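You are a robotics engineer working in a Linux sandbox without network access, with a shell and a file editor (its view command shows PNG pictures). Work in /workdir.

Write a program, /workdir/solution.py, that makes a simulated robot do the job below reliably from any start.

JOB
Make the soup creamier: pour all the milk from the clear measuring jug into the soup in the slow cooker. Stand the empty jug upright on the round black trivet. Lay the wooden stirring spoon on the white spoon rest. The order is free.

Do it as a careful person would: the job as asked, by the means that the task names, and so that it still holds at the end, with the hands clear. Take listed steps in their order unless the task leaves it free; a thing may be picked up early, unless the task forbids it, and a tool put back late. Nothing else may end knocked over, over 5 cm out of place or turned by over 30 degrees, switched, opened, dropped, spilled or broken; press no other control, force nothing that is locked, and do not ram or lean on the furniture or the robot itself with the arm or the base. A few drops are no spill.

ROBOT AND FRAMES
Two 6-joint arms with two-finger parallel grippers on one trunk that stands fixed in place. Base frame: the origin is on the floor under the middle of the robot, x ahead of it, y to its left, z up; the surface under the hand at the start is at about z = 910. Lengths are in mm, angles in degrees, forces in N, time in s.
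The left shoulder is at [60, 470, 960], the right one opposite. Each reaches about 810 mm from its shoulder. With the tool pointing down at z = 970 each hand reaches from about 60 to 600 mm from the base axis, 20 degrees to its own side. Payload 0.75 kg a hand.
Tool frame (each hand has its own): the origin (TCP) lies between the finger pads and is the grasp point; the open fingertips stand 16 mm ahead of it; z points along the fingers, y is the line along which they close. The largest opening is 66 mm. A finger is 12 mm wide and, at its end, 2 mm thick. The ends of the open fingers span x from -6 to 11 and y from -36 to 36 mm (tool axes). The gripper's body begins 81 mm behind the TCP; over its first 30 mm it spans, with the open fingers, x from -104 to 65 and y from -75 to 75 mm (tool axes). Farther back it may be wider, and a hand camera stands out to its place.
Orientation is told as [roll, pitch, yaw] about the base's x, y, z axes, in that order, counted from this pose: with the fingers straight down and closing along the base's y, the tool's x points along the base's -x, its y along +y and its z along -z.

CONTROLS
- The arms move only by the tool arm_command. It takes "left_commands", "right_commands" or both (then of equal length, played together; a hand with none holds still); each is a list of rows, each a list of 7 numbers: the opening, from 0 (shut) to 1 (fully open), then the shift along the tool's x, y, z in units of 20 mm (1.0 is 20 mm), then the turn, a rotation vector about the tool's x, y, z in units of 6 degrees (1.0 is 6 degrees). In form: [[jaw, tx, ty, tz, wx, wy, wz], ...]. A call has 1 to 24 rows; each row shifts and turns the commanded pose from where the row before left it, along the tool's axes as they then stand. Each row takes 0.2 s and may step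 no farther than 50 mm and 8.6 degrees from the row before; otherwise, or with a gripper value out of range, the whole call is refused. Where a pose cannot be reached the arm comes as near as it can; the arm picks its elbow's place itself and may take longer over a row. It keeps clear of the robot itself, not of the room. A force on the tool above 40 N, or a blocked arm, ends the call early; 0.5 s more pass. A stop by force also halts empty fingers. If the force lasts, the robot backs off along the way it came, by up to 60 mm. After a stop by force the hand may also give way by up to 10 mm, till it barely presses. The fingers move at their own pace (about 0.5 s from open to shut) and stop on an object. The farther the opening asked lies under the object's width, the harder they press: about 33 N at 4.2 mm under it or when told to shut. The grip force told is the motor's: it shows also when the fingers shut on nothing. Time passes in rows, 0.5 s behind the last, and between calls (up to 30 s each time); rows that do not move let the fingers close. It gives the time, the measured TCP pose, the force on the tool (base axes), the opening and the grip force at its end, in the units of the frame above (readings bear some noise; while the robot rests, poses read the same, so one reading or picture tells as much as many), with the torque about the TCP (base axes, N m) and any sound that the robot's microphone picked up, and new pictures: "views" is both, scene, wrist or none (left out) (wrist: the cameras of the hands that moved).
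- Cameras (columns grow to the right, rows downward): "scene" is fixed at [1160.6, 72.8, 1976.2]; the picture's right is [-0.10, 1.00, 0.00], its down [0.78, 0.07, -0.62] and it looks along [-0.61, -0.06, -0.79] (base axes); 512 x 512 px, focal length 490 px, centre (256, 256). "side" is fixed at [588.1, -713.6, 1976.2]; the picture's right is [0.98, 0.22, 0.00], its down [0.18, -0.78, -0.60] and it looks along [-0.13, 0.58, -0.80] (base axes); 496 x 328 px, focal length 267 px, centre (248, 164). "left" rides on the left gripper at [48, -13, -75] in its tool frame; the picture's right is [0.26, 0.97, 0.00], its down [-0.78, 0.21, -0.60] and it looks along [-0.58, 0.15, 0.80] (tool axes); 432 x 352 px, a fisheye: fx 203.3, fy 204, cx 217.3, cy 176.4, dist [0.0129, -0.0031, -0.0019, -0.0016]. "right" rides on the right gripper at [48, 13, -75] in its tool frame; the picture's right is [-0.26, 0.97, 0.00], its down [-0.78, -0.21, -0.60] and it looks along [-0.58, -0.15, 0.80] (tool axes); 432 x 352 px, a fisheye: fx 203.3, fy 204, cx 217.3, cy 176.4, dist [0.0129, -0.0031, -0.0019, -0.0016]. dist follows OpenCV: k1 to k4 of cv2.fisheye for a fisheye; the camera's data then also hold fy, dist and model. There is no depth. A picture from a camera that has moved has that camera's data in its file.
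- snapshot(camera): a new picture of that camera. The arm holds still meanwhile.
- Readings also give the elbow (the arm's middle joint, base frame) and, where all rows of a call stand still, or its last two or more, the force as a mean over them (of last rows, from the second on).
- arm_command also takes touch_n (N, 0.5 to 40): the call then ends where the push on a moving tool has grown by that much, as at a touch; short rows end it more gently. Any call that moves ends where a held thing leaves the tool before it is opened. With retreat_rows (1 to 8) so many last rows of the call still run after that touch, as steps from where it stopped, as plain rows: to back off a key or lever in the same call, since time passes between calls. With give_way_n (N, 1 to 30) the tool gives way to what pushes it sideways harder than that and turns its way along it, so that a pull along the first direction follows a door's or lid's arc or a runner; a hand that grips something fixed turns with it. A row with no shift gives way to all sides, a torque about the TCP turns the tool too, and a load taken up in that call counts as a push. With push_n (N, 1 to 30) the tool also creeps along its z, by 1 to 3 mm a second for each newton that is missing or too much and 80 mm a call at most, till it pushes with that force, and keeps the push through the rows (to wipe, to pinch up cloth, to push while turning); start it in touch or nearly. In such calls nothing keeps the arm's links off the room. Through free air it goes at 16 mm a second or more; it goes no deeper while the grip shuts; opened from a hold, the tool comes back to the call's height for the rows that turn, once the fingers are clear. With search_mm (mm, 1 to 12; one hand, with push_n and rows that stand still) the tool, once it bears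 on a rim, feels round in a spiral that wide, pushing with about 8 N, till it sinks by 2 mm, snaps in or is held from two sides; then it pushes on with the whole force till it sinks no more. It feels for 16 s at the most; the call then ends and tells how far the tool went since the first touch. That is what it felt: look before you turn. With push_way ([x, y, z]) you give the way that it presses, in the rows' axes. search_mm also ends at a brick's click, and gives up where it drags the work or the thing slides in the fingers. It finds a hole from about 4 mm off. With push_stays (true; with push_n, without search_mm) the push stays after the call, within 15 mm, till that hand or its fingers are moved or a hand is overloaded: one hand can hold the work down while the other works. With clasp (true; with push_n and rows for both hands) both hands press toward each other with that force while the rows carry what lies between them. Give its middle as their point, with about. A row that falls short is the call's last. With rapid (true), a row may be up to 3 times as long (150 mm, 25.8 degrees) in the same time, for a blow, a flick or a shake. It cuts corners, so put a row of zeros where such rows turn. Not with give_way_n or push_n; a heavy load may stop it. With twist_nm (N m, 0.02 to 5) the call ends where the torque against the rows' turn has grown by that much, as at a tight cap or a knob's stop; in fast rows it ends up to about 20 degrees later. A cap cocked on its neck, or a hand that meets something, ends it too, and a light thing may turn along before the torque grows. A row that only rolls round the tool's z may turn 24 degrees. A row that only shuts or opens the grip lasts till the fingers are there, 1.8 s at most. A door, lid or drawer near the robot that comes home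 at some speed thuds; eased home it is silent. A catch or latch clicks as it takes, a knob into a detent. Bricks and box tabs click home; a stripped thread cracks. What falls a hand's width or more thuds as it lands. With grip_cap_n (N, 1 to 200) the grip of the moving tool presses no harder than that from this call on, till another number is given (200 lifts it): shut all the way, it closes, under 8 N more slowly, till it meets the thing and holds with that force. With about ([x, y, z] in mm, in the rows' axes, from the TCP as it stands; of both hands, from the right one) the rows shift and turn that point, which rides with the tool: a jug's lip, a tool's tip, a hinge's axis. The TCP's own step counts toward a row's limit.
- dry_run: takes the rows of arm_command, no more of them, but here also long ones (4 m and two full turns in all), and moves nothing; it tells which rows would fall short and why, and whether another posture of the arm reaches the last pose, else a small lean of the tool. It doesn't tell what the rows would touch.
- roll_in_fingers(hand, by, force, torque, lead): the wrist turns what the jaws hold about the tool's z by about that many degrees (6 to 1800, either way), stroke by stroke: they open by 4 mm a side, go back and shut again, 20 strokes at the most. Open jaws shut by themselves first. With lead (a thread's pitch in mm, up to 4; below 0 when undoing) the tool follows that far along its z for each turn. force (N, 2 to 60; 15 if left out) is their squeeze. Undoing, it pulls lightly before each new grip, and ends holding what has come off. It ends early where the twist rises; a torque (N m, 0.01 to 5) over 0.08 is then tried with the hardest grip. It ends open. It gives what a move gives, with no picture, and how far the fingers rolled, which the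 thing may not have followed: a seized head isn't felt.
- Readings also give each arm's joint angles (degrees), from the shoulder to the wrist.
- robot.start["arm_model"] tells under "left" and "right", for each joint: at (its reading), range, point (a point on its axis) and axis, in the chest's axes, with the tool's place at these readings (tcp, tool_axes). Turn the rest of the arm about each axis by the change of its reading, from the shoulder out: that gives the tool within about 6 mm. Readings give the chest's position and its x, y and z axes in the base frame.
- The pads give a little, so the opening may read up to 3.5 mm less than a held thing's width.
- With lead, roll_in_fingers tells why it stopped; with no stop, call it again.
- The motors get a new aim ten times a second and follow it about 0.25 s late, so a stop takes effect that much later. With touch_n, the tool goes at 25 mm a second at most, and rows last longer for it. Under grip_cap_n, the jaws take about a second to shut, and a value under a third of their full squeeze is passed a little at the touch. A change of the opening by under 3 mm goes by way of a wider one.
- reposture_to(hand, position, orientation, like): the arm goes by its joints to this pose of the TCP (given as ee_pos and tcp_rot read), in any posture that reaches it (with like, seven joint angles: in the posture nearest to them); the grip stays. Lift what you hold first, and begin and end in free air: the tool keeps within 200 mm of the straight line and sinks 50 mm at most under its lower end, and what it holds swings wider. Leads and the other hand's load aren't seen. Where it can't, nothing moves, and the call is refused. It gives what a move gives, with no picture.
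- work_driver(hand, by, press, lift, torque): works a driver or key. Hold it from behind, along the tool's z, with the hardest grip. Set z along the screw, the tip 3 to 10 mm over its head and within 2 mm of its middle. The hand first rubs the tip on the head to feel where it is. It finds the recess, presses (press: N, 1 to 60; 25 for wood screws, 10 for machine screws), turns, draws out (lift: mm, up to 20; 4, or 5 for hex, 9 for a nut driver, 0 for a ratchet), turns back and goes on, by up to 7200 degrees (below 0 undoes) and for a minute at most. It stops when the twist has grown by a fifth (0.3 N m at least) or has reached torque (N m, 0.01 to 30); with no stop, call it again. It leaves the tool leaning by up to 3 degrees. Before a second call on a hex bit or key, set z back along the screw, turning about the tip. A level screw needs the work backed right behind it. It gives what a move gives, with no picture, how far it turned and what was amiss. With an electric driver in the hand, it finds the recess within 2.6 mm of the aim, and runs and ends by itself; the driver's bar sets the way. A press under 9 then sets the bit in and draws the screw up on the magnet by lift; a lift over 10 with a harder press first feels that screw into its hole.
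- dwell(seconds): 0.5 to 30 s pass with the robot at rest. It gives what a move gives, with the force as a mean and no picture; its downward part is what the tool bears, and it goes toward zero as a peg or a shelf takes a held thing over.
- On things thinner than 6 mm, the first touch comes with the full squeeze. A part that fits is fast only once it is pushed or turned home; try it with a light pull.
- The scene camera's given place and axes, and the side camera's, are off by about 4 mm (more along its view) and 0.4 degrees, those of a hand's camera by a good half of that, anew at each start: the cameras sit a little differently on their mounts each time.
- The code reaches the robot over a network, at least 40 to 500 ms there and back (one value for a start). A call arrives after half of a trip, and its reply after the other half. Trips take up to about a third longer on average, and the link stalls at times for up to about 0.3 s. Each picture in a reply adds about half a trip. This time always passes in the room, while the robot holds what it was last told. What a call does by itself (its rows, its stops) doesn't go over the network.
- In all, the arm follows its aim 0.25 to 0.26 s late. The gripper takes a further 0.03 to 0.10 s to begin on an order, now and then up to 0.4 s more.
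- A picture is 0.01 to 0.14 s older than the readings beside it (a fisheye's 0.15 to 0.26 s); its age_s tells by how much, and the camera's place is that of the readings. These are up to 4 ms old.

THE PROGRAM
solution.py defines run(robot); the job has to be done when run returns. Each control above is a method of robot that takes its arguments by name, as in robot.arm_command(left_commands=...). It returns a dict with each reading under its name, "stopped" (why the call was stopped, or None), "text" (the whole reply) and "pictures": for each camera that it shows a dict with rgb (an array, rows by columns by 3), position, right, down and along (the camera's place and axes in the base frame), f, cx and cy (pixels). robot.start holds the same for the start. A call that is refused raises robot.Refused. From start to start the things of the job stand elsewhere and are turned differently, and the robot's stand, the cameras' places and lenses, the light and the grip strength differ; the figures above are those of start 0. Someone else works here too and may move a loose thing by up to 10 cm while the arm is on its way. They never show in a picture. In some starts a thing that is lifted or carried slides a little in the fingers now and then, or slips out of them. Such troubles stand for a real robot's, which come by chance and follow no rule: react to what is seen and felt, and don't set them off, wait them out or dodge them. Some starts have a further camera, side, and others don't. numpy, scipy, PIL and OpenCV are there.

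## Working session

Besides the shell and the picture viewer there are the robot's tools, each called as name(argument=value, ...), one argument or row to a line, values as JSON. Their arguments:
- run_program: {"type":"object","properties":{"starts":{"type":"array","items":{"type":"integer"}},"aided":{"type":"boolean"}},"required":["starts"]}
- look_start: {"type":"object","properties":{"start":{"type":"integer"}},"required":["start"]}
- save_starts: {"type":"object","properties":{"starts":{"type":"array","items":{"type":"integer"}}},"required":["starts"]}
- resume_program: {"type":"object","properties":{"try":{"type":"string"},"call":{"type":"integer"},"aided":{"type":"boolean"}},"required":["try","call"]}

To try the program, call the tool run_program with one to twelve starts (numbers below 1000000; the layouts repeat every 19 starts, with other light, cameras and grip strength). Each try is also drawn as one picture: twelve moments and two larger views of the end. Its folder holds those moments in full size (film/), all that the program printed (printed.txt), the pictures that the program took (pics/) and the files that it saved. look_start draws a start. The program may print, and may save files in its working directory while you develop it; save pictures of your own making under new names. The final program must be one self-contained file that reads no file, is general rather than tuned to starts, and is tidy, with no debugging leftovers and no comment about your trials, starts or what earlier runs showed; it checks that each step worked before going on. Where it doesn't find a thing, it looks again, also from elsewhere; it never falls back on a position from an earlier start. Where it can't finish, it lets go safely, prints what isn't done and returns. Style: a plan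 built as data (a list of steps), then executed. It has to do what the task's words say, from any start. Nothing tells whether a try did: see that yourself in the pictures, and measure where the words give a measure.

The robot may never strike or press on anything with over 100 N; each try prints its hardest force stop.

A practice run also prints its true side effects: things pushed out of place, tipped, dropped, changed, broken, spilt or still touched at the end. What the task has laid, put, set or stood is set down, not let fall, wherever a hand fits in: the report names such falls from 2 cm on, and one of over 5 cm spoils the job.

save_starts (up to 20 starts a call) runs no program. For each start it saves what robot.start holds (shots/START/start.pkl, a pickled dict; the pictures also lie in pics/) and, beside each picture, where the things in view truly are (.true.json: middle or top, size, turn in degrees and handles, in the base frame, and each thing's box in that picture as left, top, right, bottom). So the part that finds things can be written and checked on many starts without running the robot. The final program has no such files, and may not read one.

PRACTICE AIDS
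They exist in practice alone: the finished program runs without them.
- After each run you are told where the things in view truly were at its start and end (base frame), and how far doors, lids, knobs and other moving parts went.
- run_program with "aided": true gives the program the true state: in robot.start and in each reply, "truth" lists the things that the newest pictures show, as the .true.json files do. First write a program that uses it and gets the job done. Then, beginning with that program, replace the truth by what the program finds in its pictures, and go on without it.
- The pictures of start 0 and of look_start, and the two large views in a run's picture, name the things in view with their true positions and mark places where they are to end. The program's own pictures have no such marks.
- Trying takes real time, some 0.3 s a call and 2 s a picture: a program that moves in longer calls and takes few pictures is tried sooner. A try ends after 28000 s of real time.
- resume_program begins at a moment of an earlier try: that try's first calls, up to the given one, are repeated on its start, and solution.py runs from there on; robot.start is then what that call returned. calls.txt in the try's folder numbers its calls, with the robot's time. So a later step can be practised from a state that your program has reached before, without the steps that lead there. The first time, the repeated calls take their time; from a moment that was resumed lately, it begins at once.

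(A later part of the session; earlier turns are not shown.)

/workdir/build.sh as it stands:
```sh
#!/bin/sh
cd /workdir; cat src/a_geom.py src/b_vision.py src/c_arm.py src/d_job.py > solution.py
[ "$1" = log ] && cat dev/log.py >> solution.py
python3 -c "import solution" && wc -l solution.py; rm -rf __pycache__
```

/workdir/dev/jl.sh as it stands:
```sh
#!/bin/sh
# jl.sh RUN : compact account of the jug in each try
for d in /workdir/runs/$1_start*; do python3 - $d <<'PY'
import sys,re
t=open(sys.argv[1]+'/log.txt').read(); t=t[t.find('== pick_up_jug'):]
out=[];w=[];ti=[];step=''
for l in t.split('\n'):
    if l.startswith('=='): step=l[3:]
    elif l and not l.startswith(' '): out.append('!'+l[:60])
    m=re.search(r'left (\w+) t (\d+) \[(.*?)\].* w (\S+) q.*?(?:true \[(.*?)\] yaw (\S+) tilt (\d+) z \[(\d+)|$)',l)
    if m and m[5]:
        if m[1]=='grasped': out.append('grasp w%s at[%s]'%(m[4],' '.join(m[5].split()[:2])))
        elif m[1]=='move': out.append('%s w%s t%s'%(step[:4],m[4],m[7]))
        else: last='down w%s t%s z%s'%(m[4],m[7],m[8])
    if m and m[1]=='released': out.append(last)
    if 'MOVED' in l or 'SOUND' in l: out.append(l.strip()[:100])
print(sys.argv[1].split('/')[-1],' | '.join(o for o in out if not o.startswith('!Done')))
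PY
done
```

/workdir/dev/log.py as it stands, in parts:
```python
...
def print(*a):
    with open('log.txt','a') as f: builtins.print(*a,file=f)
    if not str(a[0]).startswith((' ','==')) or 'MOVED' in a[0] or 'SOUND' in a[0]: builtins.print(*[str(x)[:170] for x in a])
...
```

run_program(
  starts=[48,61,74,53,39],
  aided=true,
)

```text
start 48: the program ran to its end; ended at 151 s after 77 calls; force stops 0; side effects: none; picture: runs/053_start48/film.png
truly, at the start (base frame, mm): measuring jug middle [336.0, 176.0, 983.0], turned -95.0 degrees; stoneware crock middle [600.0, 300.0, 1055.0], turned 76.0 degrees; trivet middle [370.0, -30.0, 920.0], turned 90.0 degrees; wooden spoon middle [349.0, -300.0, 917.0], turned 90.0 degrees; spoon rest middle [459.0, -333.0, 925.0], turned 85.0 degrees; pepper shaker middle [310.0, -530.0, 954.0], turned 130.0 degrees; potato chunk middle [533.0, 361.0, 1093.0], turned 76.0 degrees; potato chunk middle [543.0, 399.0, 1072.0], turned 76.0 degrees; carrot piece middle [524.0, 323.0, 1093.0], turned 76.0 degrees; potato chunk middle [542.0, 361.0, 1072.0], turned 76.0 degrees; beef crumble middle [550.0, 363.0, 1094.0], turned 76.0 degrees; beef chunk middle [547.0, 395.0, 1041.0], turned 76.0 degrees; potato chunk middle [541.0, 361.0, 1040.0], turned 76.0 degrees; melting cheese piece middle [576.0, 398.0, 1097.0], turned 76.0 degrees; carrot piece middle [553.0, 335.0, 1094.0], turned 76.0 degrees; potato chunk middle [539.0, 325.0, 1072.0], turned 76.0 degrees
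truly, at the end (base frame, mm): measuring jug middle [354.0, -43.0, 1001.0], turned 179.0 degrees; stoneware crock middle [600.0, 300.0, 1055.0], turned 76.0 degrees; trivet middle [370.0, -30.0, 920.0], turned 90.0 degrees; wooden spoon middle [349.0, -300.0, 917.0], turned 90.0 degrees; spoon rest middle [459.0, -333.0, 925.0], turned 85.0 degrees; pepper shaker middle [310.0, -530.0, 954.0], turned 130.0 degrees; potato chunk middle [533.0, 361.0, 1093.0], turned 76.0 degrees; potato chunk middle [543.0, 399.0, 1072.0], turned 76.0 degrees; carrot piece middle [524.0, 323.0, 1093.0], turned 76.0 degrees; potato chunk middle [542.0, 361.0, 1072.0], turned 76.0 degrees; beef crumble middle [550.0, 363.0, 1094.0], turned 76.0 degrees; beef chunk middle [547.0, 395.0, 1041.0], turned 76.0 degrees; potato chunk middle [541.0, 361.0, 1040.0], turned 76.0 degrees; melting cheese piece middle [576.0, 398.0, 1097.0], turned 76.0 degrees; carrot piece middle [553.0, 335.0, 1094.0], turned 76.0 degrees; potato chunk middle [539.0, 325.0, 1072.0], turned 76.0 degrees
truly, parts that move: left lid clip turns from 90 (shut) to 16 (open) degrees: 16 at the start, 16 to 16 on the way, 16 at the end
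SCENARIO {'only': 1, 'shut': 4.2}
PREPARED true [337.2 189.9 983. ] yaw -95.0 tilt 1 z [910.0, 1057.0] true [ 349. -300.  917.] yaw 90.0 tilt 3 z [909.0, 925.0]
RESULT True pour the milk into the soup and stand the jug on the trivet

start 61: the program ran to its end; ended at 149 s after 87 calls; force stops 0; side effects: none; picture: runs/053_start61/film.png
truly, at the start (base frame, mm): measuring jug middle [369.0, 124.0, 983.0], turned -98.0 degrees; stoneware crock middle [650.0, 250.0, 1055.0], turned 76.0 degrees; trivet middle [420.0, -80.0, 920.0], turned 90.0 degrees; wooden spoon middle [399.0, -350.0, 917.0], turned 90.0 degrees; spoon rest middle [507.0, -350.0, 925.0], turned -94.0 degrees; pepper shaker middle [360.0, -580.0, 954.0], turned 130.0 degrees; carrot piece middle [590.0, 351.0, 1094.0], turned 76.0 degrees; potato chunk middle [583.0, 311.0, 1093.0], turned 76.0 degrees; potato chunk middle [593.0, 349.0, 1072.0], turned 76.0 degrees; potato chunk middle [592.0, 311.0, 1072.0], turned 76.0 degrees; carrot piece middle [574.0, 273.0, 1093.0], turned 76.0 degrees; beef crumble middle [600.0, 313.0, 1094.0], turned 76.0 degrees; potato chunk middle [591.0, 311.0, 1040.0], turned 76.0 degrees; melting cheese piece middle [626.0, 348.0, 1097.0], turned 76.0 degrees; potato chunk middle [589.0, 275.0, 1072.0], turned 76.0 degrees; carrot piece middle [603.0, 285.0, 1094.0], turned 76.0 degrees
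truly, at the end (base frame, mm): measuring jug middle [406.0, -87.0, 1001.0], turned -180.0 degrees; stoneware crock middle [650.0, 250.0, 1055.0], turned 76.0 degrees; trivet middle [420.0, -80.0, 920.0], turned 90.0 degrees; wooden spoon middle [399.0, -350.0, 917.0], turned 90.0 degrees; spoon rest middle [507.0, -350.0, 925.0], turned -94.0 degrees; pepper shaker middle [360.0, -580.0, 954.0], turned 130.0 degrees; carrot piece middle [590.0, 351.0, 1094.0], turned 76.0 degrees; potato chunk middle [583.0, 311.0, 1093.0], turned 76.0 degrees; potato chunk middle [593.0, 349.0, 1072.0], turned 76.0 degrees; potato chunk middle [592.0, 311.0, 1072.0], turned 76.0 degrees; carrot piece middle [574.0, 273.0, 1093.0], turned 76.0 degrees; beef crumble middle [600.0, 313.0, 1094.0], turned 76.0 degrees; potato chunk middle [591.0, 311.0, 1040.0], turned 76.0 degrees; melting cheese piece middle [626.0, 348.0, 1097.0], turned 76.0 degrees; potato chunk middle [589.0, 275.0, 1072.0], turned 76.0 degrees; carrot piece middle [603.0, 285.0, 1094.0], turned 76.0 degrees
truly, parts that move: left lid clip turns from 90 (shut) to 16 (open) degrees: 16 at the start, 16 to 16 on the way, 16 at the end
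SCENARIO {'only': 1, 'shut': 11}
PREPARED true [370.9 137.9 983. ] yaw -98.0 tilt 1 z [909.0, 1057.0] true [ 399. -350.  917.] yaw 90.0 tilt 3 z [909.0, 925.0]
RESULT True pour the milk into the soup and stand the jug on the trivet

start 74: the program ran to its end; ended at 242 s after 148 calls; force stops 0; side effects: none; picture: runs/053_start74/film.png
truly, at the start (base frame, mm): measuring jug middle [380.0, 165.0, 983.0], turned 90.0 degrees; stoneware crock middle [650.0, 250.0, 1055.0], turned 76.0 degrees; trivet middle [420.0, -80.0, 920.0], turned 90.0 degrees; wooden spoon middle [341.0, -368.0, 916.0], turned -92.0 degrees; spoon rest middle [520.0, -344.0, 925.0], turned -78.0 degrees; pepper shaker middle [360.0, -580.0, 954.0], turned 130.0 degrees; carrot piece middle [590.0, 351.0, 1094.0], turned 76.0 degrees; potato chunk middle [583.0, 311.0, 1093.0], turned 76.0 degrees; potato chunk middle [593.0, 349.0, 1072.0], turned 76.0 degrees; potato chunk middle [592.0, 311.0, 1072.0], turned 76.0 degrees; carrot piece middle [574.0, 273.0, 1093.0], turned 76.0 degrees; beef crumble middle [600.0, 313.0, 1094.0], turned 76.0 degrees; potato chunk middle [591.0, 311.0, 1040.0], turned 76.0 degrees; melting cheese piece middle [626.0, 348.0, 1097.0], turned 76.0 degrees; potato chunk middle [589.0, 275.0, 1072.0], turned 76.0 degrees; carrot piece middle [603.0, 285.0, 1094.0], turned 76.0 degrees
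truly, at the end (base frame, mm): measuring jug middle [425.0, -70.0, 1001.0], turned 61.0 degrees; stoneware crock middle [650.0, 250.0, 1055.0], turned 76.0 degrees; trivet middle [420.0, -81.0, 920.0], turned 90.0 degrees; wooden spoon middle [341.0, -368.0, 916.0], turned -92.0 degrees; spoon rest middle [520.0, -344.0, 925.0], turned -78.0 degrees; pepper shaker middle [360.0, -580.0, 954.0], turned 130.0 degrees; carrot piece middle [590.0, 351.0, 1094.0], turned 76.0 degrees; potato chunk middle [583.0, 311.0, 1093.0], turned 76.0 degrees; potato chunk middle [593.0, 349.0, 1072.0], turned 76.0 degrees; potato chunk middle [592.0, 311.0, 1072.0], turned 76.0 degrees; carrot piece middle [574.0, 273.0, 1093.0], turned 76.0 degrees; beef crumble middle [600.0, 313.0, 1094.0], turned 76.0 degrees; potato chunk middle [591.0, 311.0, 1040.0], turned 76.0 degrees; melting cheese piece middle [626.0, 348.0, 1097.0], turned 76.0 degrees; potato chunk middle [589.0, 275.0, 1072.0], turned 76.0 degrees; carrot piece middle [603.0, 285.0, 1094.0], turned 76.0 degrees
truly, parts that move: left lid clip turns from 90 (shut) to 16 (open) degrees: 16 at the start, 16 to 16 on the way, 16 at the end; right lid clip turns from 90 (shut) to 16 (open) degrees: 16 at the start, 16 to 16 on the way, 16 at the end
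SCENARIO {'only': 1, 'lose': 1}
PREPARED true [380. 151. 983.] yaw 90.0 tilt 1 z [909.0, 1056.0] true [ 341. -368.  916.] yaw -92.0 tilt 1 z [910.0, 922.0]
EMULATED LOSS 0.0
stand jug: the jug has slid in the fingers
check hold: the measuring jug slipped out of the left hand
RESULT True pour the milk into the soup and stand the jug on the trivet

start 53: the program ran to its end; ended at 252 s after 147 calls; force stops 0; side effects: none; picture: runs/053_start53/film.png
truly, at the start (base frame, mm): measuring jug middle [369.0, 184.0, 983.0], turned -103.0 degrees; stoneware crock middle [650.0, 300.0, 1055.0], turned 76.0 degrees; trivet middle [420.0, -30.0, 920.0], turned 90.0 degrees; wooden spoon middle [399.0, -300.0, 917.0], turned 90.0 degrees; spoon rest middle [527.0, -319.0, 925.0], turned 101.0 degrees; pepper shaker middle [360.0, -530.0, 954.0], turned 130.0 degrees; carrot piece middle [590.0, 401.0, 1094.0], turned 76.0 degrees; potato chunk middle [583.0, 361.0, 1093.0], turned 76.0 degrees; potato chunk middle [593.0, 399.0, 1072.0], turned 76.0 degrees; carrot piece middle [574.0, 323.0, 1093.0], turned 76.0 degrees; potato chunk middle [592.0, 361.0, 1072.0], turned 76.0 degrees; beef crumble middle [600.0, 363.0, 1094.0], turned 76.0 degrees; beef chunk middle [597.0, 395.0, 1041.0], turned 76.0 degrees; potato chunk middle [591.0, 361.0, 1040.0], turned 76.0 degrees; potato chunk middle [589.0, 325.0, 1072.0], turned 76.0 degrees; carrot piece middle [603.0, 335.0, 1094.0], turned 76.0 degrees
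truly, at the end (base frame, mm): measuring jug middle [409.0, -29.0, 1001.0], turned -174.0 degrees; stoneware crock middle [650.0, 300.0, 1055.0], turned 76.0 degrees; trivet middle [420.0, -30.0, 920.0], turned 90.0 degrees; wooden spoon middle [399.0, -300.0, 917.0], turned 90.0 degrees; spoon rest middle [527.0, -319.0, 925.0], turned 101.0 degrees; pepper shaker middle [360.0, -530.0, 954.0], turned 130.0 degrees; carrot piece middle [590.0, 401.0, 1094.0], turned 76.0 degrees; potato chunk middle [583.0, 361.0, 1093.0], turned 76.0 degrees; potato chunk middle [593.0, 399.0, 1072.0], turned 76.0 degrees; carrot piece middle [574.0, 323.0, 1093.0], turned 76.0 degrees; potato chunk middle [592.0, 361.0, 1072.0], turned 76.0 degrees; beef crumble middle [600.0, 363.0, 1094.0], turned 76.0 degrees; beef chunk middle [597.0, 395.0, 1041.0], turned 76.0 degrees; potato chunk middle [591.0, 361.0, 1040.0], turned 76.0 degrees; potato chunk middle [589.0, 325.0, 1072.0], turned 76.0 degrees; carrot piece middle [603.0, 335.0, 1094.0], turned 76.0 degrees
truly, parts that move: left lid clip turns from 90 (shut) to 16 (open) degrees: 16 at the start, 16 to 16 on the way, 16 at the end
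SCENARIO {'only': 1, 'lose': 1, 'noside': 1}
PREPARED true [372.1 197.6 983. ] yaw -103.0 tilt 1 z [909.0, 1057.0] true [ 399. -300.  917.] yaw 90.0 tilt 3 z [909.0, 925.0]
EMULATED LOSS 0.0
stand jug: the jug has slid in the fingers
check hold: the measuring jug slipped out of the left hand
RESULT True pour the milk into the soup and stand the jug on the trivet

start 39: the program ran to its end; ended at 155 s after 90 calls; force stops 0; side effects: none; picture: runs/053_start39/film.png
truly, at the start (base frame, mm): measuring jug middle [430.0, 215.0, 983.0], turned 90.0 degrees; stoneware crock middle [700.0, 300.0, 1055.0], turned 76.0 degrees; trivet middle [470.0, -30.0, 920.0], turned 90.0 degrees; wooden spoon middle [449.0, -300.0, 917.0], turned 90.0 degrees; spoon rest middle [595.0, -327.0, 925.0], turned -89.0 degrees; pepper shaker middle [410.0, -530.0, 954.0], turned 130.0 degrees; potato chunk middle [633.0, 361.0, 1093.0], turned 76.0 degrees; slow cooker cord middle [398.0, 395.0, 822.0]; carrot piece middle [624.0, 323.0, 1093.0], turned 76.0 degrees; potato chunk middle [642.0, 361.0, 1072.0], turned 76.0 degrees; beef crumble middle [650.0, 363.0, 1094.0], turned 76.0 degrees; striped soup bowl middle [525.0, -675.0, 934.0], turned 90.0 degrees; potato chunk middle [639.0, 325.0, 1072.0], turned 76.0 degrees; carrot piece middle [653.0, 335.0, 1094.0], turned 76.0 degrees; potato chunk middle [647.0, 313.0, 1094.0], turned 76.0 degrees; melting cheese piece middle [676.0, 398.0, 1097.0], turned 76.0 degrees
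truly, at the end (base frame, mm): measuring jug middle [481.0, -27.0, 1001.0], turned 66.0 degrees; stoneware crock middle [700.0, 300.0, 1055.0], turned 76.0 degrees; trivet middle [470.0, -30.0, 920.0], turned 90.0 degrees; wooden spoon middle [449.0, -300.0, 917.0], turned 90.0 degrees; spoon rest middle [595.0, -327.0, 925.0], turned -89.0 degrees; pepper shaker middle [410.0, -530.0, 954.0], turned 130.0 degrees; potato chunk middle [633.0, 361.0, 1093.0], turned 76.0 degrees; slow cooker cord middle [398.0, 395.0, 822.0]; carrot piece middle [624.0, 323.0, 1093.0], turned 76.0 degrees; striped soup bowl middle [525.0, -675.0, 934.0], turned 90.0 degrees; potato chunk middle [642.0, 361.0, 1072.0], turned 76.0 degrees; beef crumble middle [650.0, 363.0, 1094.0], turned 76.0 degrees; potato chunk middle [639.0, 325.0, 1072.0], turned 76.0 degrees; carrot piece middle [653.0, 335.0, 1094.0], turned 76.0 degrees; potato chunk middle [646.0, 313.0, 1094.0], turned 76.0 degrees; melting cheese piece middle [676.0, 398.0, 1097.0], turned 76.0 degrees
truly, parts that move: left lid clip turns from 90 (shut) to 16 (open) degrees: 16 at the start, 16 to 16 on the way, 16 at the end; right lid clip turns from 90 (shut) to 16 (open) degrees: 16 at the start, 16 to 16 on the way, 16 at the end
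SCENARIO {'only': 1, 'halt': 45}
PREPARED true [430. 201. 983.] yaw 90.0 tilt 1 z [909.0, 1056.0] true [ 449. -300.  917.] yaw 90.0 tilt 3 z [909.0, 925.0]
pour milk: emulated stop
RESULT True pour the milk into the soup and stand the jug on the trivet
```

```bash
cd /workdir; dev/jl.sh 053; grep -h -A3 "== check_hold" runs/053_start{61,74,53}/log.txt | cut -c1-140
```

```text
053_start39 grasp w6.0 at[431. 202.] | lift w5.9 t4 | lift w5.9 t5 | pour w6.0 t6 | pour w5.9 t64 | pour w5.5 t85 | !pour milk: emulated stop | pour w5.5 t5 | pour w5.5 t63 | pour w5.5 t109 | pour w5.5 t109 | righ w5.5 t5 | stan w5.5 t7 | stan w5.5 t3 | down w5.5 t1 z928 | !RESULT True pour the milk into the soup and stand the jug on
053_start48 grasp w5.8 at[339. 192.] | lift w5.6 t3 | lift w5.6 t6 | pour w5.6 t3 | pour w5.6 t57 | pour w4.1 t100 | pour w4.1 t99 | righ w4.0 t8 | stan w4.1 t8 | stan w4.1 t3 | down w4.1 t3 z927 | !RESULT True pour the milk into the soup and stand the jug on
053_start53 grasp w5.6 at[371.1 197.6] | lift w5.2 t3 | lift w5.2 t5 | pour w5.3 t4 | pour w5.3 t62 | pour w4.6 t106 | pour w4.6 t106 | righ w4.7 t6 | stan w4.7 t4 | !EMULATED LOSS 0.0 | !stand jug: the jug has slid in the fingers | lift w0.0 t1 | lift w0.0 t1 | !check hold: the measuring jug slipped out of the left hand | grasp w6.0 at[413.8 -24.8] | lift w5.7 t4 | lift w5.7 t4 | stan w5.7 t4 | stan w5.7 t2 | down w5.8 t3 z925 | !RESULT True pour the milk into the soup and stand the jug on
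053_start61 grasp w5.2 at[371.9 135.9] | lift w5.1 t2 | lift w5.1 t3 | pour w5.3 t6 | pour w4.3 t62 | pour w4.4 t106 | pour w4.4 t106 | righ w3.9 t11 | stan w3.9 t9 | stan w3.9 t1 | down w4.0 t1 z927 | !RESULT True pour the milk into the soup and stand the jug on
053_start74 grasp w6.4 at[380. 150.] | lift w6.4 t4 | lift w6.4 t7 | pour w5.6 t5 | pour w5.6 t64 | pour w5.7 t107 | pour w5.7 t107 | righ w5.7 t5 | stan w4.2 t10 | !EMULATED LOSS 0.0 | !stand jug: the jug has slid in the fingers | lift w0.0 t0 | lift w0.0 t0 | !check hold: the measuring jug slipped out of the left hand | grasp w6.2 at[410.6 -83.5] | lift w6.2 t4 | lift w6.2 t8 | stan w6.2 t6 | stan w6.2 t1 | down w6.2 t3 z926 | !RESULT True pour the milk into the soup and stand the jug on
== check_hold
   #12 scene search measuring jug [ 490.4 -390.5  909.4  103.3   -0.     0.1] merit 0.38 fit 0.38 shown 1.00 col 1.00 true [ 498.6  256.1 12
   #13 side search measuring jug [ 461.5 -249.2  908.3 -133.3    0.2   -0.3] merit 0.50 fit 0.50 shown 1.00 col 0.77 true [ 498.6  256.1 123
== stand_jug
--
== check_hold
== stand_jug
   #12 scene search trivet [431.1 -74.1 915.4  -4.5  -0.    0.4] merit 0.96 fit 0.96 shown 1.00 col 0.98 true [420. -80. 920.] yaw 90.0 tilt
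   #13 side search trivet [416.  -75.1 913.6  -3.4  -0.3   0.1] merit 0.95 fit 0.95 shown 1.00 col 0.98 true [420. -80. 920.] yaw 90.0 tilt 
--
== check_hold
   #17 scene search measuring jug [411.4 -78.1 921.   64.1   0.3  -0.4] merit 0.84 fit 0.84 shown 1.00 col 1.00 true [ 410.6  -81.5 1001. ] 
   #18 side search measuring jug [402.6 -89.  915.3  18.6  -0.1  -0.1] merit 0.72 fit 0.72 shown 1.00 col 1.00 true [ 410.6  -81.5 1001. ] y
check hold: the measuring jug slipped out of the left hand
--
== check_hold
== stand_jug
   #28 scene search trivet [431.3 -74.3 915.7  -4.5  -0.    0.4] merit 0.97 fit 0.97 shown 1.00 col 0.98 true [420. -80. 920.] yaw 90.0 tilt
   #29 side search trivet [416.1 -75.5 913.1  -2.5  -0.3   0.1] merit 0.95 fit 0.95 shown 1.00 col 0.98 true [420. -80. 920.] yaw 90.0 tilt 
--
== check_hold
== stand_jug
   #9 scene search trivet [413.8 -35.3 912.9  -2.6  -0.1   0.2] merit 0.96 fit 0.96 shown 0.67 col 0.94 true [420. -30. 920.] yaw 90.0 tilt 
   right move t 92 [ 325.6 -226.4 1223.4] err [-1.3 -4.6 -4.6] F [-8.4, -6.2, -11.4] tw -0.04 gf 0.1 w 65.8 q [ 32. -17.  84.  20.  79. -31.
--
== check_hold
   #12 scene search measuring jug [ 404.1  -35.3  915.5 -172.6    0.4   -0.4] merit 0.74 fit 0.74 shown 1.00 col 1.00 true [ 415.9  -20.3 10
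check hold: the measuring jug slipped out of the left hand
== draw_back
--
== check_hold
== stand_jug
   #20 scene search trivet [415.5 -30.6 917.7  -4.8  -0.6   0.3] merit 0.96 fit 0.96 shown 1.00 col 0.96 true [420. -30. 920.] yaw 90.0 tilt
   right move t 202 [ 325.3 -220.  1228.5] err [-3.2 -3.  -4.3] F [-8.3, -6.4, -12.5] tw 0.01 gf 0.0 w 65.8 q [ 33. -16.  82.  20.  79. -30.
```

```bash
cd /workdir; sed -n '/== measure_rest/,/== lay_spoon/p' runs/050_start5/log.txt | head -24 | grep -v "right lower" | sed -E 's/err \[[^]]*\]//; s/F \[[^]]*\]//; s/shown.*col [0-9.]*//' | cut -c1-190; python3 - <<'EOF'
import glob,re,numpy as np
rows=[]
for f in sorted(glob.glob('/workdir/runs/*/log.txt')):
    if f.split('/')[-2]<'021': continue
    t=open(f).read()
    for m in re.finditer(r'== lay_spoon\n(.*?)(?=\n==)',t,re.S):
        b=m[1]; r=re.findall(r'spoon rest .*true \[\s*(\S+)\s+(\S+)\s+\S+\] yaw (\S+)',b); s=re.findall(r'right lower t \d+ \[\s*(\S+)\s+(\S+)\s+(\S+?)\s*\].*true \[\s*(\S+)\s+(\S+)\s+\S+\] yaw (\S+)',b)
        if not r or len(s)<4: continue
        rx,ry,ra=map(float,r[-1]); hx,hy,hz,sx,sy,sa=map(float,s[3]); a=np.radians(ra); b_=np.radians(sa)
        nx,ny=sx+36*np.cos(b_)-rx,sy+36*np.sin(b_)-ry
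        lat=-nx*np.sin(a)+ny*np.cos(a)
        rows.append((f.split('/')[-2],round(lat,1),round((sa-ra+180)%360-180),ra,'stop' if 'stopped' in m[1] else ''))
L=np.array([r[1] for r in rows]); print(len(L),'rms',np.sqrt((L**2).mean()).round(1),'mean',L.mean().round(1))
print([r for r in rows if abs(r[1])>5 or r[4]])
for sgn in(1,-1): print(sgn,np.mean([r[1] for r in rows if r[3]*sgn>0]).round(1),np.std([r[1] for r in rows if r[3]*sgn>0]).round(1))
EOF
```

```text
== measure_rest
   #1 scene search spoon rest [ 495.2 -414.8  911.5  -95.8   -0.1    0. ] merit 0.96 fit 0.96  true [ 488. -404.  925.] yaw -95.0 tilt 7 z [904.0, 945.0]
   #2 side search spoon rest [ 492.6 -417.5  911.7  -94.8   -0.2   -0. ] merit 0.89 fit 0.89  true [ 488. -404.  925.] yaw -95.0 tilt 7 z [904.0, 945.0]
   right move t 4 [ 405.6 -415.6 1146.1]   tw -0.05 gf 0.1 w 65.8 q [ 11. -13.  89.  -3.  84.  10.]   
   #3 right track spoon rest [ 495.9 -416.7  912.6  -93.4    0.1   -4. ] merit 0.95 fit 0.95  true [ 488. -404.  925.] yaw -95.0 tilt 7 z [904.0, 945.0]
   right move t 8 [ 491.7 -454.2 1066. ]   tw 0.02 gf 0.0 w 65.8 q [  2.  15.  70.   0.  96. -85.]   
   #4 right track spoon rest [ 497.7 -415.3  904.7  -95.9   -5.2   -0.1] merit 0.87 fit 0.87  true [ 488. -404.  925.] yaw -95.0 tilt 7 z [904.0, 945.0]
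   right move t 12 [ 498.6 -413.4  978. ]   tw -0.00 gf 0.1 w 65.8 q [ 10.  18.  82.  -5.  80. -74.]   
   #5 right track spoon rest [ 493.7 -415.1  906.3  -94.6   -2.6   -2. ] merit 0.86 fit 0.86  true [ 488. -404.  925.] yaw -95.0 tilt 7 z [904.0, 945.0]
   right move t 16 [ 417.6 -413.  1074.8]   tw -0.04 gf 0.2 w 65.8 q [ 12.   3.  84.  -6.  97. -73.]   
   #6 scene search spoon rest [ 495.1 -415.   911.3  -95.8   -0.1    0. ] merit 0.96 fit 0.96  true [ 488. -404.  925.] yaw -95.0 tilt 7 z [904.0, 945.0]
   #7 side search spoon rest [ 492.6 -417.1  912.1  -94.8   -0.2   -0. ] merit 0.91 fit 0.91  true [ 488. -404.  925.] yaw -95.0 tilt 7 z [904.0, 945.0]
== pick_up_spoon
   #8 scene search wooden spoon [ 331.5 -417.8  912.1   81.4   -0.     0.1] merit 0.60 fit 0.60  true [ 329. -405.  917.] yaw 80.0 tilt 1 z [910.0, 923.0]
   #9 side search wooden spoon [ 333.  -422.5  911.6   80.4    0.1   -0. ] merit 0.93 fit 0.93  true [ 329. -405.  917.] yaw 80.0 tilt 1 z [910.0, 923.0]
   right move t 24 [ 250.1 -420.  1147. ]   tw -0.06 gf 0.2 w 65.8 q [ 22. -40. 109.  -7.  92.  20.]   
   #10 right track wooden spoon [ 337.7 -416.2  919.4   81.1    2.    -5.1] merit 0.96 fit 0.96  true [ 329. -405.  917.] yaw 80.0 tilt 1 z [910.0, 923.0]
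   right move t 28 [ 345.2 -346.6 1056.4]   tw -0.06 gf 0.0 w 42.0 q [ 24.  -9. 101.  -0.  89. 122.]   
   #11 right track wooden spoon [ 335.1 -404.1  916.8   79.8    2.1    0.4] merit 0.97 fit 0.97  true [ 329. -405.  917.] yaw 80.0 tilt 1 z [910.0, 923.0]
   right move t 32 [ 342.4 -368.6  971.9]   tw -0.04 gf 0.0 w 42.0 q [ 18.  -9. 117.   2.  72. 118.]   
   #12 right track wooden spoon [ 330.6 -405.8  914.5   80.2    1.1    0.9] merit 0.96 fit 0.96  true [ 329. -405.  917.] yaw 80.0 tilt 1 z [910.0, 923.0]
   lower to 928.5
40 rms 2.9 mean -0.0
[('021_start58', np.float64(-5.2), 1, -89.0, ''), ('049_start104', np.float64(-6.5), 0, 80.0, ''), ('049_start47', np.float64(-5.6), 0, 81.0, ''), ('050_start5', np.float64(9.3), 1, -95.0, 'stop')]
1 -0.6 2.6
-1 0.4 3.1
```

```bash
cd /workdir; cp -r src src_v18; ./build.sh; cp solution.py dev/final_v18.py; md5sum solution.py; python3 - <<'EOF'
import ast,re
s=open('solution.py').read(); t=ast.parse(s)
names=set()
for n in ast.walk(t):
    if isinstance(n,(ast.FunctionDef,ast.ClassDef)): names.add(n.name)
for n in t.body:
    if isinstance(n,ast.Assign):
        for x in n.targets:
            for y in ast.walk(x):
                if isinstance(y,ast.Name): names.add(y.id)
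    if isinstance(n,(ast.Import,ast.ImportFrom)):
        for a in n.names: names.add(a.asname or a.name)
print('used once:',[n for n in names if len(re.findall(r'\b'+n+r'\b',s))<2])
print('longest',max(map(len,s.split('\n'))), 'truth' in s, 'open(' in s)
EOF
diff dev/final_v17.py solution.py
```

```text
1164 solution.py
dcd3e495ab2102780fc857a75305e4df  solution.py
used once: []
longest 124 False False
7c7
< from dataclasses import dataclass
---
> from dataclasses import dataclass, replace
554a555,558
>     def load_pose(self):
>         return self.pose @ inverse(self.load.grip)
> 
>     @property
588,589c592
<                 lost, self.load = self.load, None
<                 raise Trouble(f"the {lost.name} slipped out of the {self.side} hand")
---
>                 self.report_slip()
594a598,601
>     def report_slip(self):
>         lost, self.load = self.load, None
>         raise Trouble(f"the {lost.name} slipped out of the {self.side} hand")
> 
642a650,653
>     def shut(self):
>         self.opening = 0.0
>         self.wait(1.4)
> 
654a666
> BEYOND_DOUBT = 0.66     # a merit that the clutter of the room does not reach
675c687
<             view.hide(carry(self.left.pose @ inverse(self.left.load.grip), oval(JUG_MOUTH, JUG_MOUTH, JUG_HEIGHT)))
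---
>             view.hide(carry(self.left.load_pose, oval(JUG_MOUTH, JUG_MOUTH, JUG_HEIGHT)))
756,757c768
<     arm.set_opening(0)
<     arm.wait(0.6)
---
>     """Take the thing as the hand's load, if the shut fingers show it between them."""
833c844,846
<     grasp(arm, SPOON, levelled(confirm(arm.look(), SPOON, spoon, 9)), upright, (12, 30))
---
>     spoon = levelled(confirm(arm.look(), SPOON, spoon, 9))
>     arm.shut()
>     grasp(arm, SPOON, spoon, upright, (12, 30))
885,886c898,900
< HANDLE_GRIP = shift(95.5, 0, 100)
< HOOK = shift(z=13)      # from there up to where the handle's top lies on the inner finger
---
> HANDLE_GRIP = shift(95.5, 0, 107)
> HANDLE_DEPTHS = (10, 16, 22, 28)    # how far the grasp point goes past the handle's middle, try by try
> CAGED = 9.0     # under this width, the handle lies behind the pads' ridge and cannot slide off the fingertips
924c938
<     """One finger goes between the handle and the wall and hooks under the handle's top."""
---
>     """One finger goes between the handle and the wall, close under the handle's top."""
933,935c947,954
<     jug = close_in(arm, job.jug, jug, [(grip @ shift(z=4), 9)])
<     arm.settle(HOOK @ arm.pose)
<     grasp(arm, job.jug, jug, HOOK @ grip @ shift(z=4), (2.5, 14))
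---
>     jug = close_in(arm, job.jug, jug, [(grip @ shift(z=-3), 9)])
>     for depth in HANDLE_DEPTHS:
>         arm.set_opening(HANDLE_THICKNESS + 4)
>         arm.settle(jug @ grip @ shift(z=depth))
>         arm.shut()
>         if arm.width < CAGED:
>             break
>     grasp(arm, job.jug, jug, grip @ shift(z=HANDLE_DEPTHS[1]), (2, 14))
941c960
<         jug = levelled(arm.pose @ inverse(arm.load.grip))
---
>         jug = levelled(arm.load_pose)
945,946c964
<             arm.load = None
<             raise Trouble("the jug slipped out of the left hand")
---
>             arm.report_slip()
958a977,988
> def pouring_path(job, tilts):
>     back = next((back for back in range(25, 55, 5) if job.left.stretch(pouring(job, 60, back)) < 0.95), 55)
>     return [pouring(job, tilt, back) for tilt in tilts]
> 
> 
> def right_jug(job):
>     """A tipped jug comes upright along the pouring path, which keeps it over the soup and clear of the rim."""
>     tilt = round(tilt_of(job.left.load_pose))
>     if tilt > 20:
>         job.left.move(*pouring_path(job, [*range(tilt - 15, 0, -15), 0]), mm=15, degrees=4)
> 
> 
962a993
>     right_jug(job)
965,967c996,997
<     back = next((back for back in range(25, 55, 5) if arm.stretch(pouring(job, 60, back)) < 0.95), 55)
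<     arm.move(*(pouring(job, tilt, back) for tilt in range(0, 61, 10)), mm=10, degrees=3)
<     arm.move(*(pouring(job, tilt, back) for tilt in range(65, LAST_TILT + 1, 5)), mm=6, degrees=1.3)
---
>     arm.move(*pouring_path(job, range(0, 61, 10)), mm=10, degrees=3)
>     arm.move(*pouring_path(job, range(65, LAST_TILT + 1, 5)), mm=6, degrees=1.3)
969c999
<     if tilt_of(arm.pose @ inverse(arm.load.grip)) < 95:
---
>     if tilt_of(arm.load_pose) < 95:
972c1002,1007
<     arm.move(*(pouring(job, tilt, back) for tilt in range(LAST_TILT - 15, -1, -15)), mm=15, degrees=4)
---
> 
> 
> def check_hold(job):
>     """Fingertips that have met may still ring the handle; the jug is lost only if it is seen standing elsewhere."""
>     if job.left.width < SHUT and job.fixed_sightings(replace(job.jug, sure=BEYOND_DOUBT)):
>         job.left.report_slip()
980c1015,1018
<     trivet = spot(view, TRIVET, job.seen[TRIVET.name])
---
>     """The trivet's pose as last seen while that fits the picture, else its new one."""
>     trivet = job.seen[TRIVET.name]
>     if judge(view, TRIVET, trivet).fit < FITS:
>         trivet = spot(view, TRIVET, trivet)
1006,1007c1044,1045
<     arm, watcher = job.left, job.right
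<     trivet = job.find(watcher, TRIVET, trivet_view)
---
>     arm, watcher, width = job.left, job.right, job.left.width
>     level = trivet = job.find(watcher, TRIVET, trivet_view)
1015a1054,1055
>         if arm.width < SHUT <= width:
>             raise Trouble("the jug has slid in the fingers")
1018c1058
<         upright = trivet @ turn(z=yaw_of(hanging) - yaw_of(trivet))
---
>         upright = level @ turn(z=yaw_of(hanging) - yaw_of(level))
1029,1030c1069
<     release(arm, 38.0)
<     arm.settle(inverse(HOOK) @ arm.pose)
---
>     release(arm, 32.0)
1079c1118
<           (find_crock, pick_up_jug, lift_jug, pour_milk, stand_jug), check_jug, put_jug_back),
---
>           (find_crock, pick_up_jug, lift_jug, pour_milk, right_jug, check_hold, stand_jug), check_jug, put_jug_back),
```

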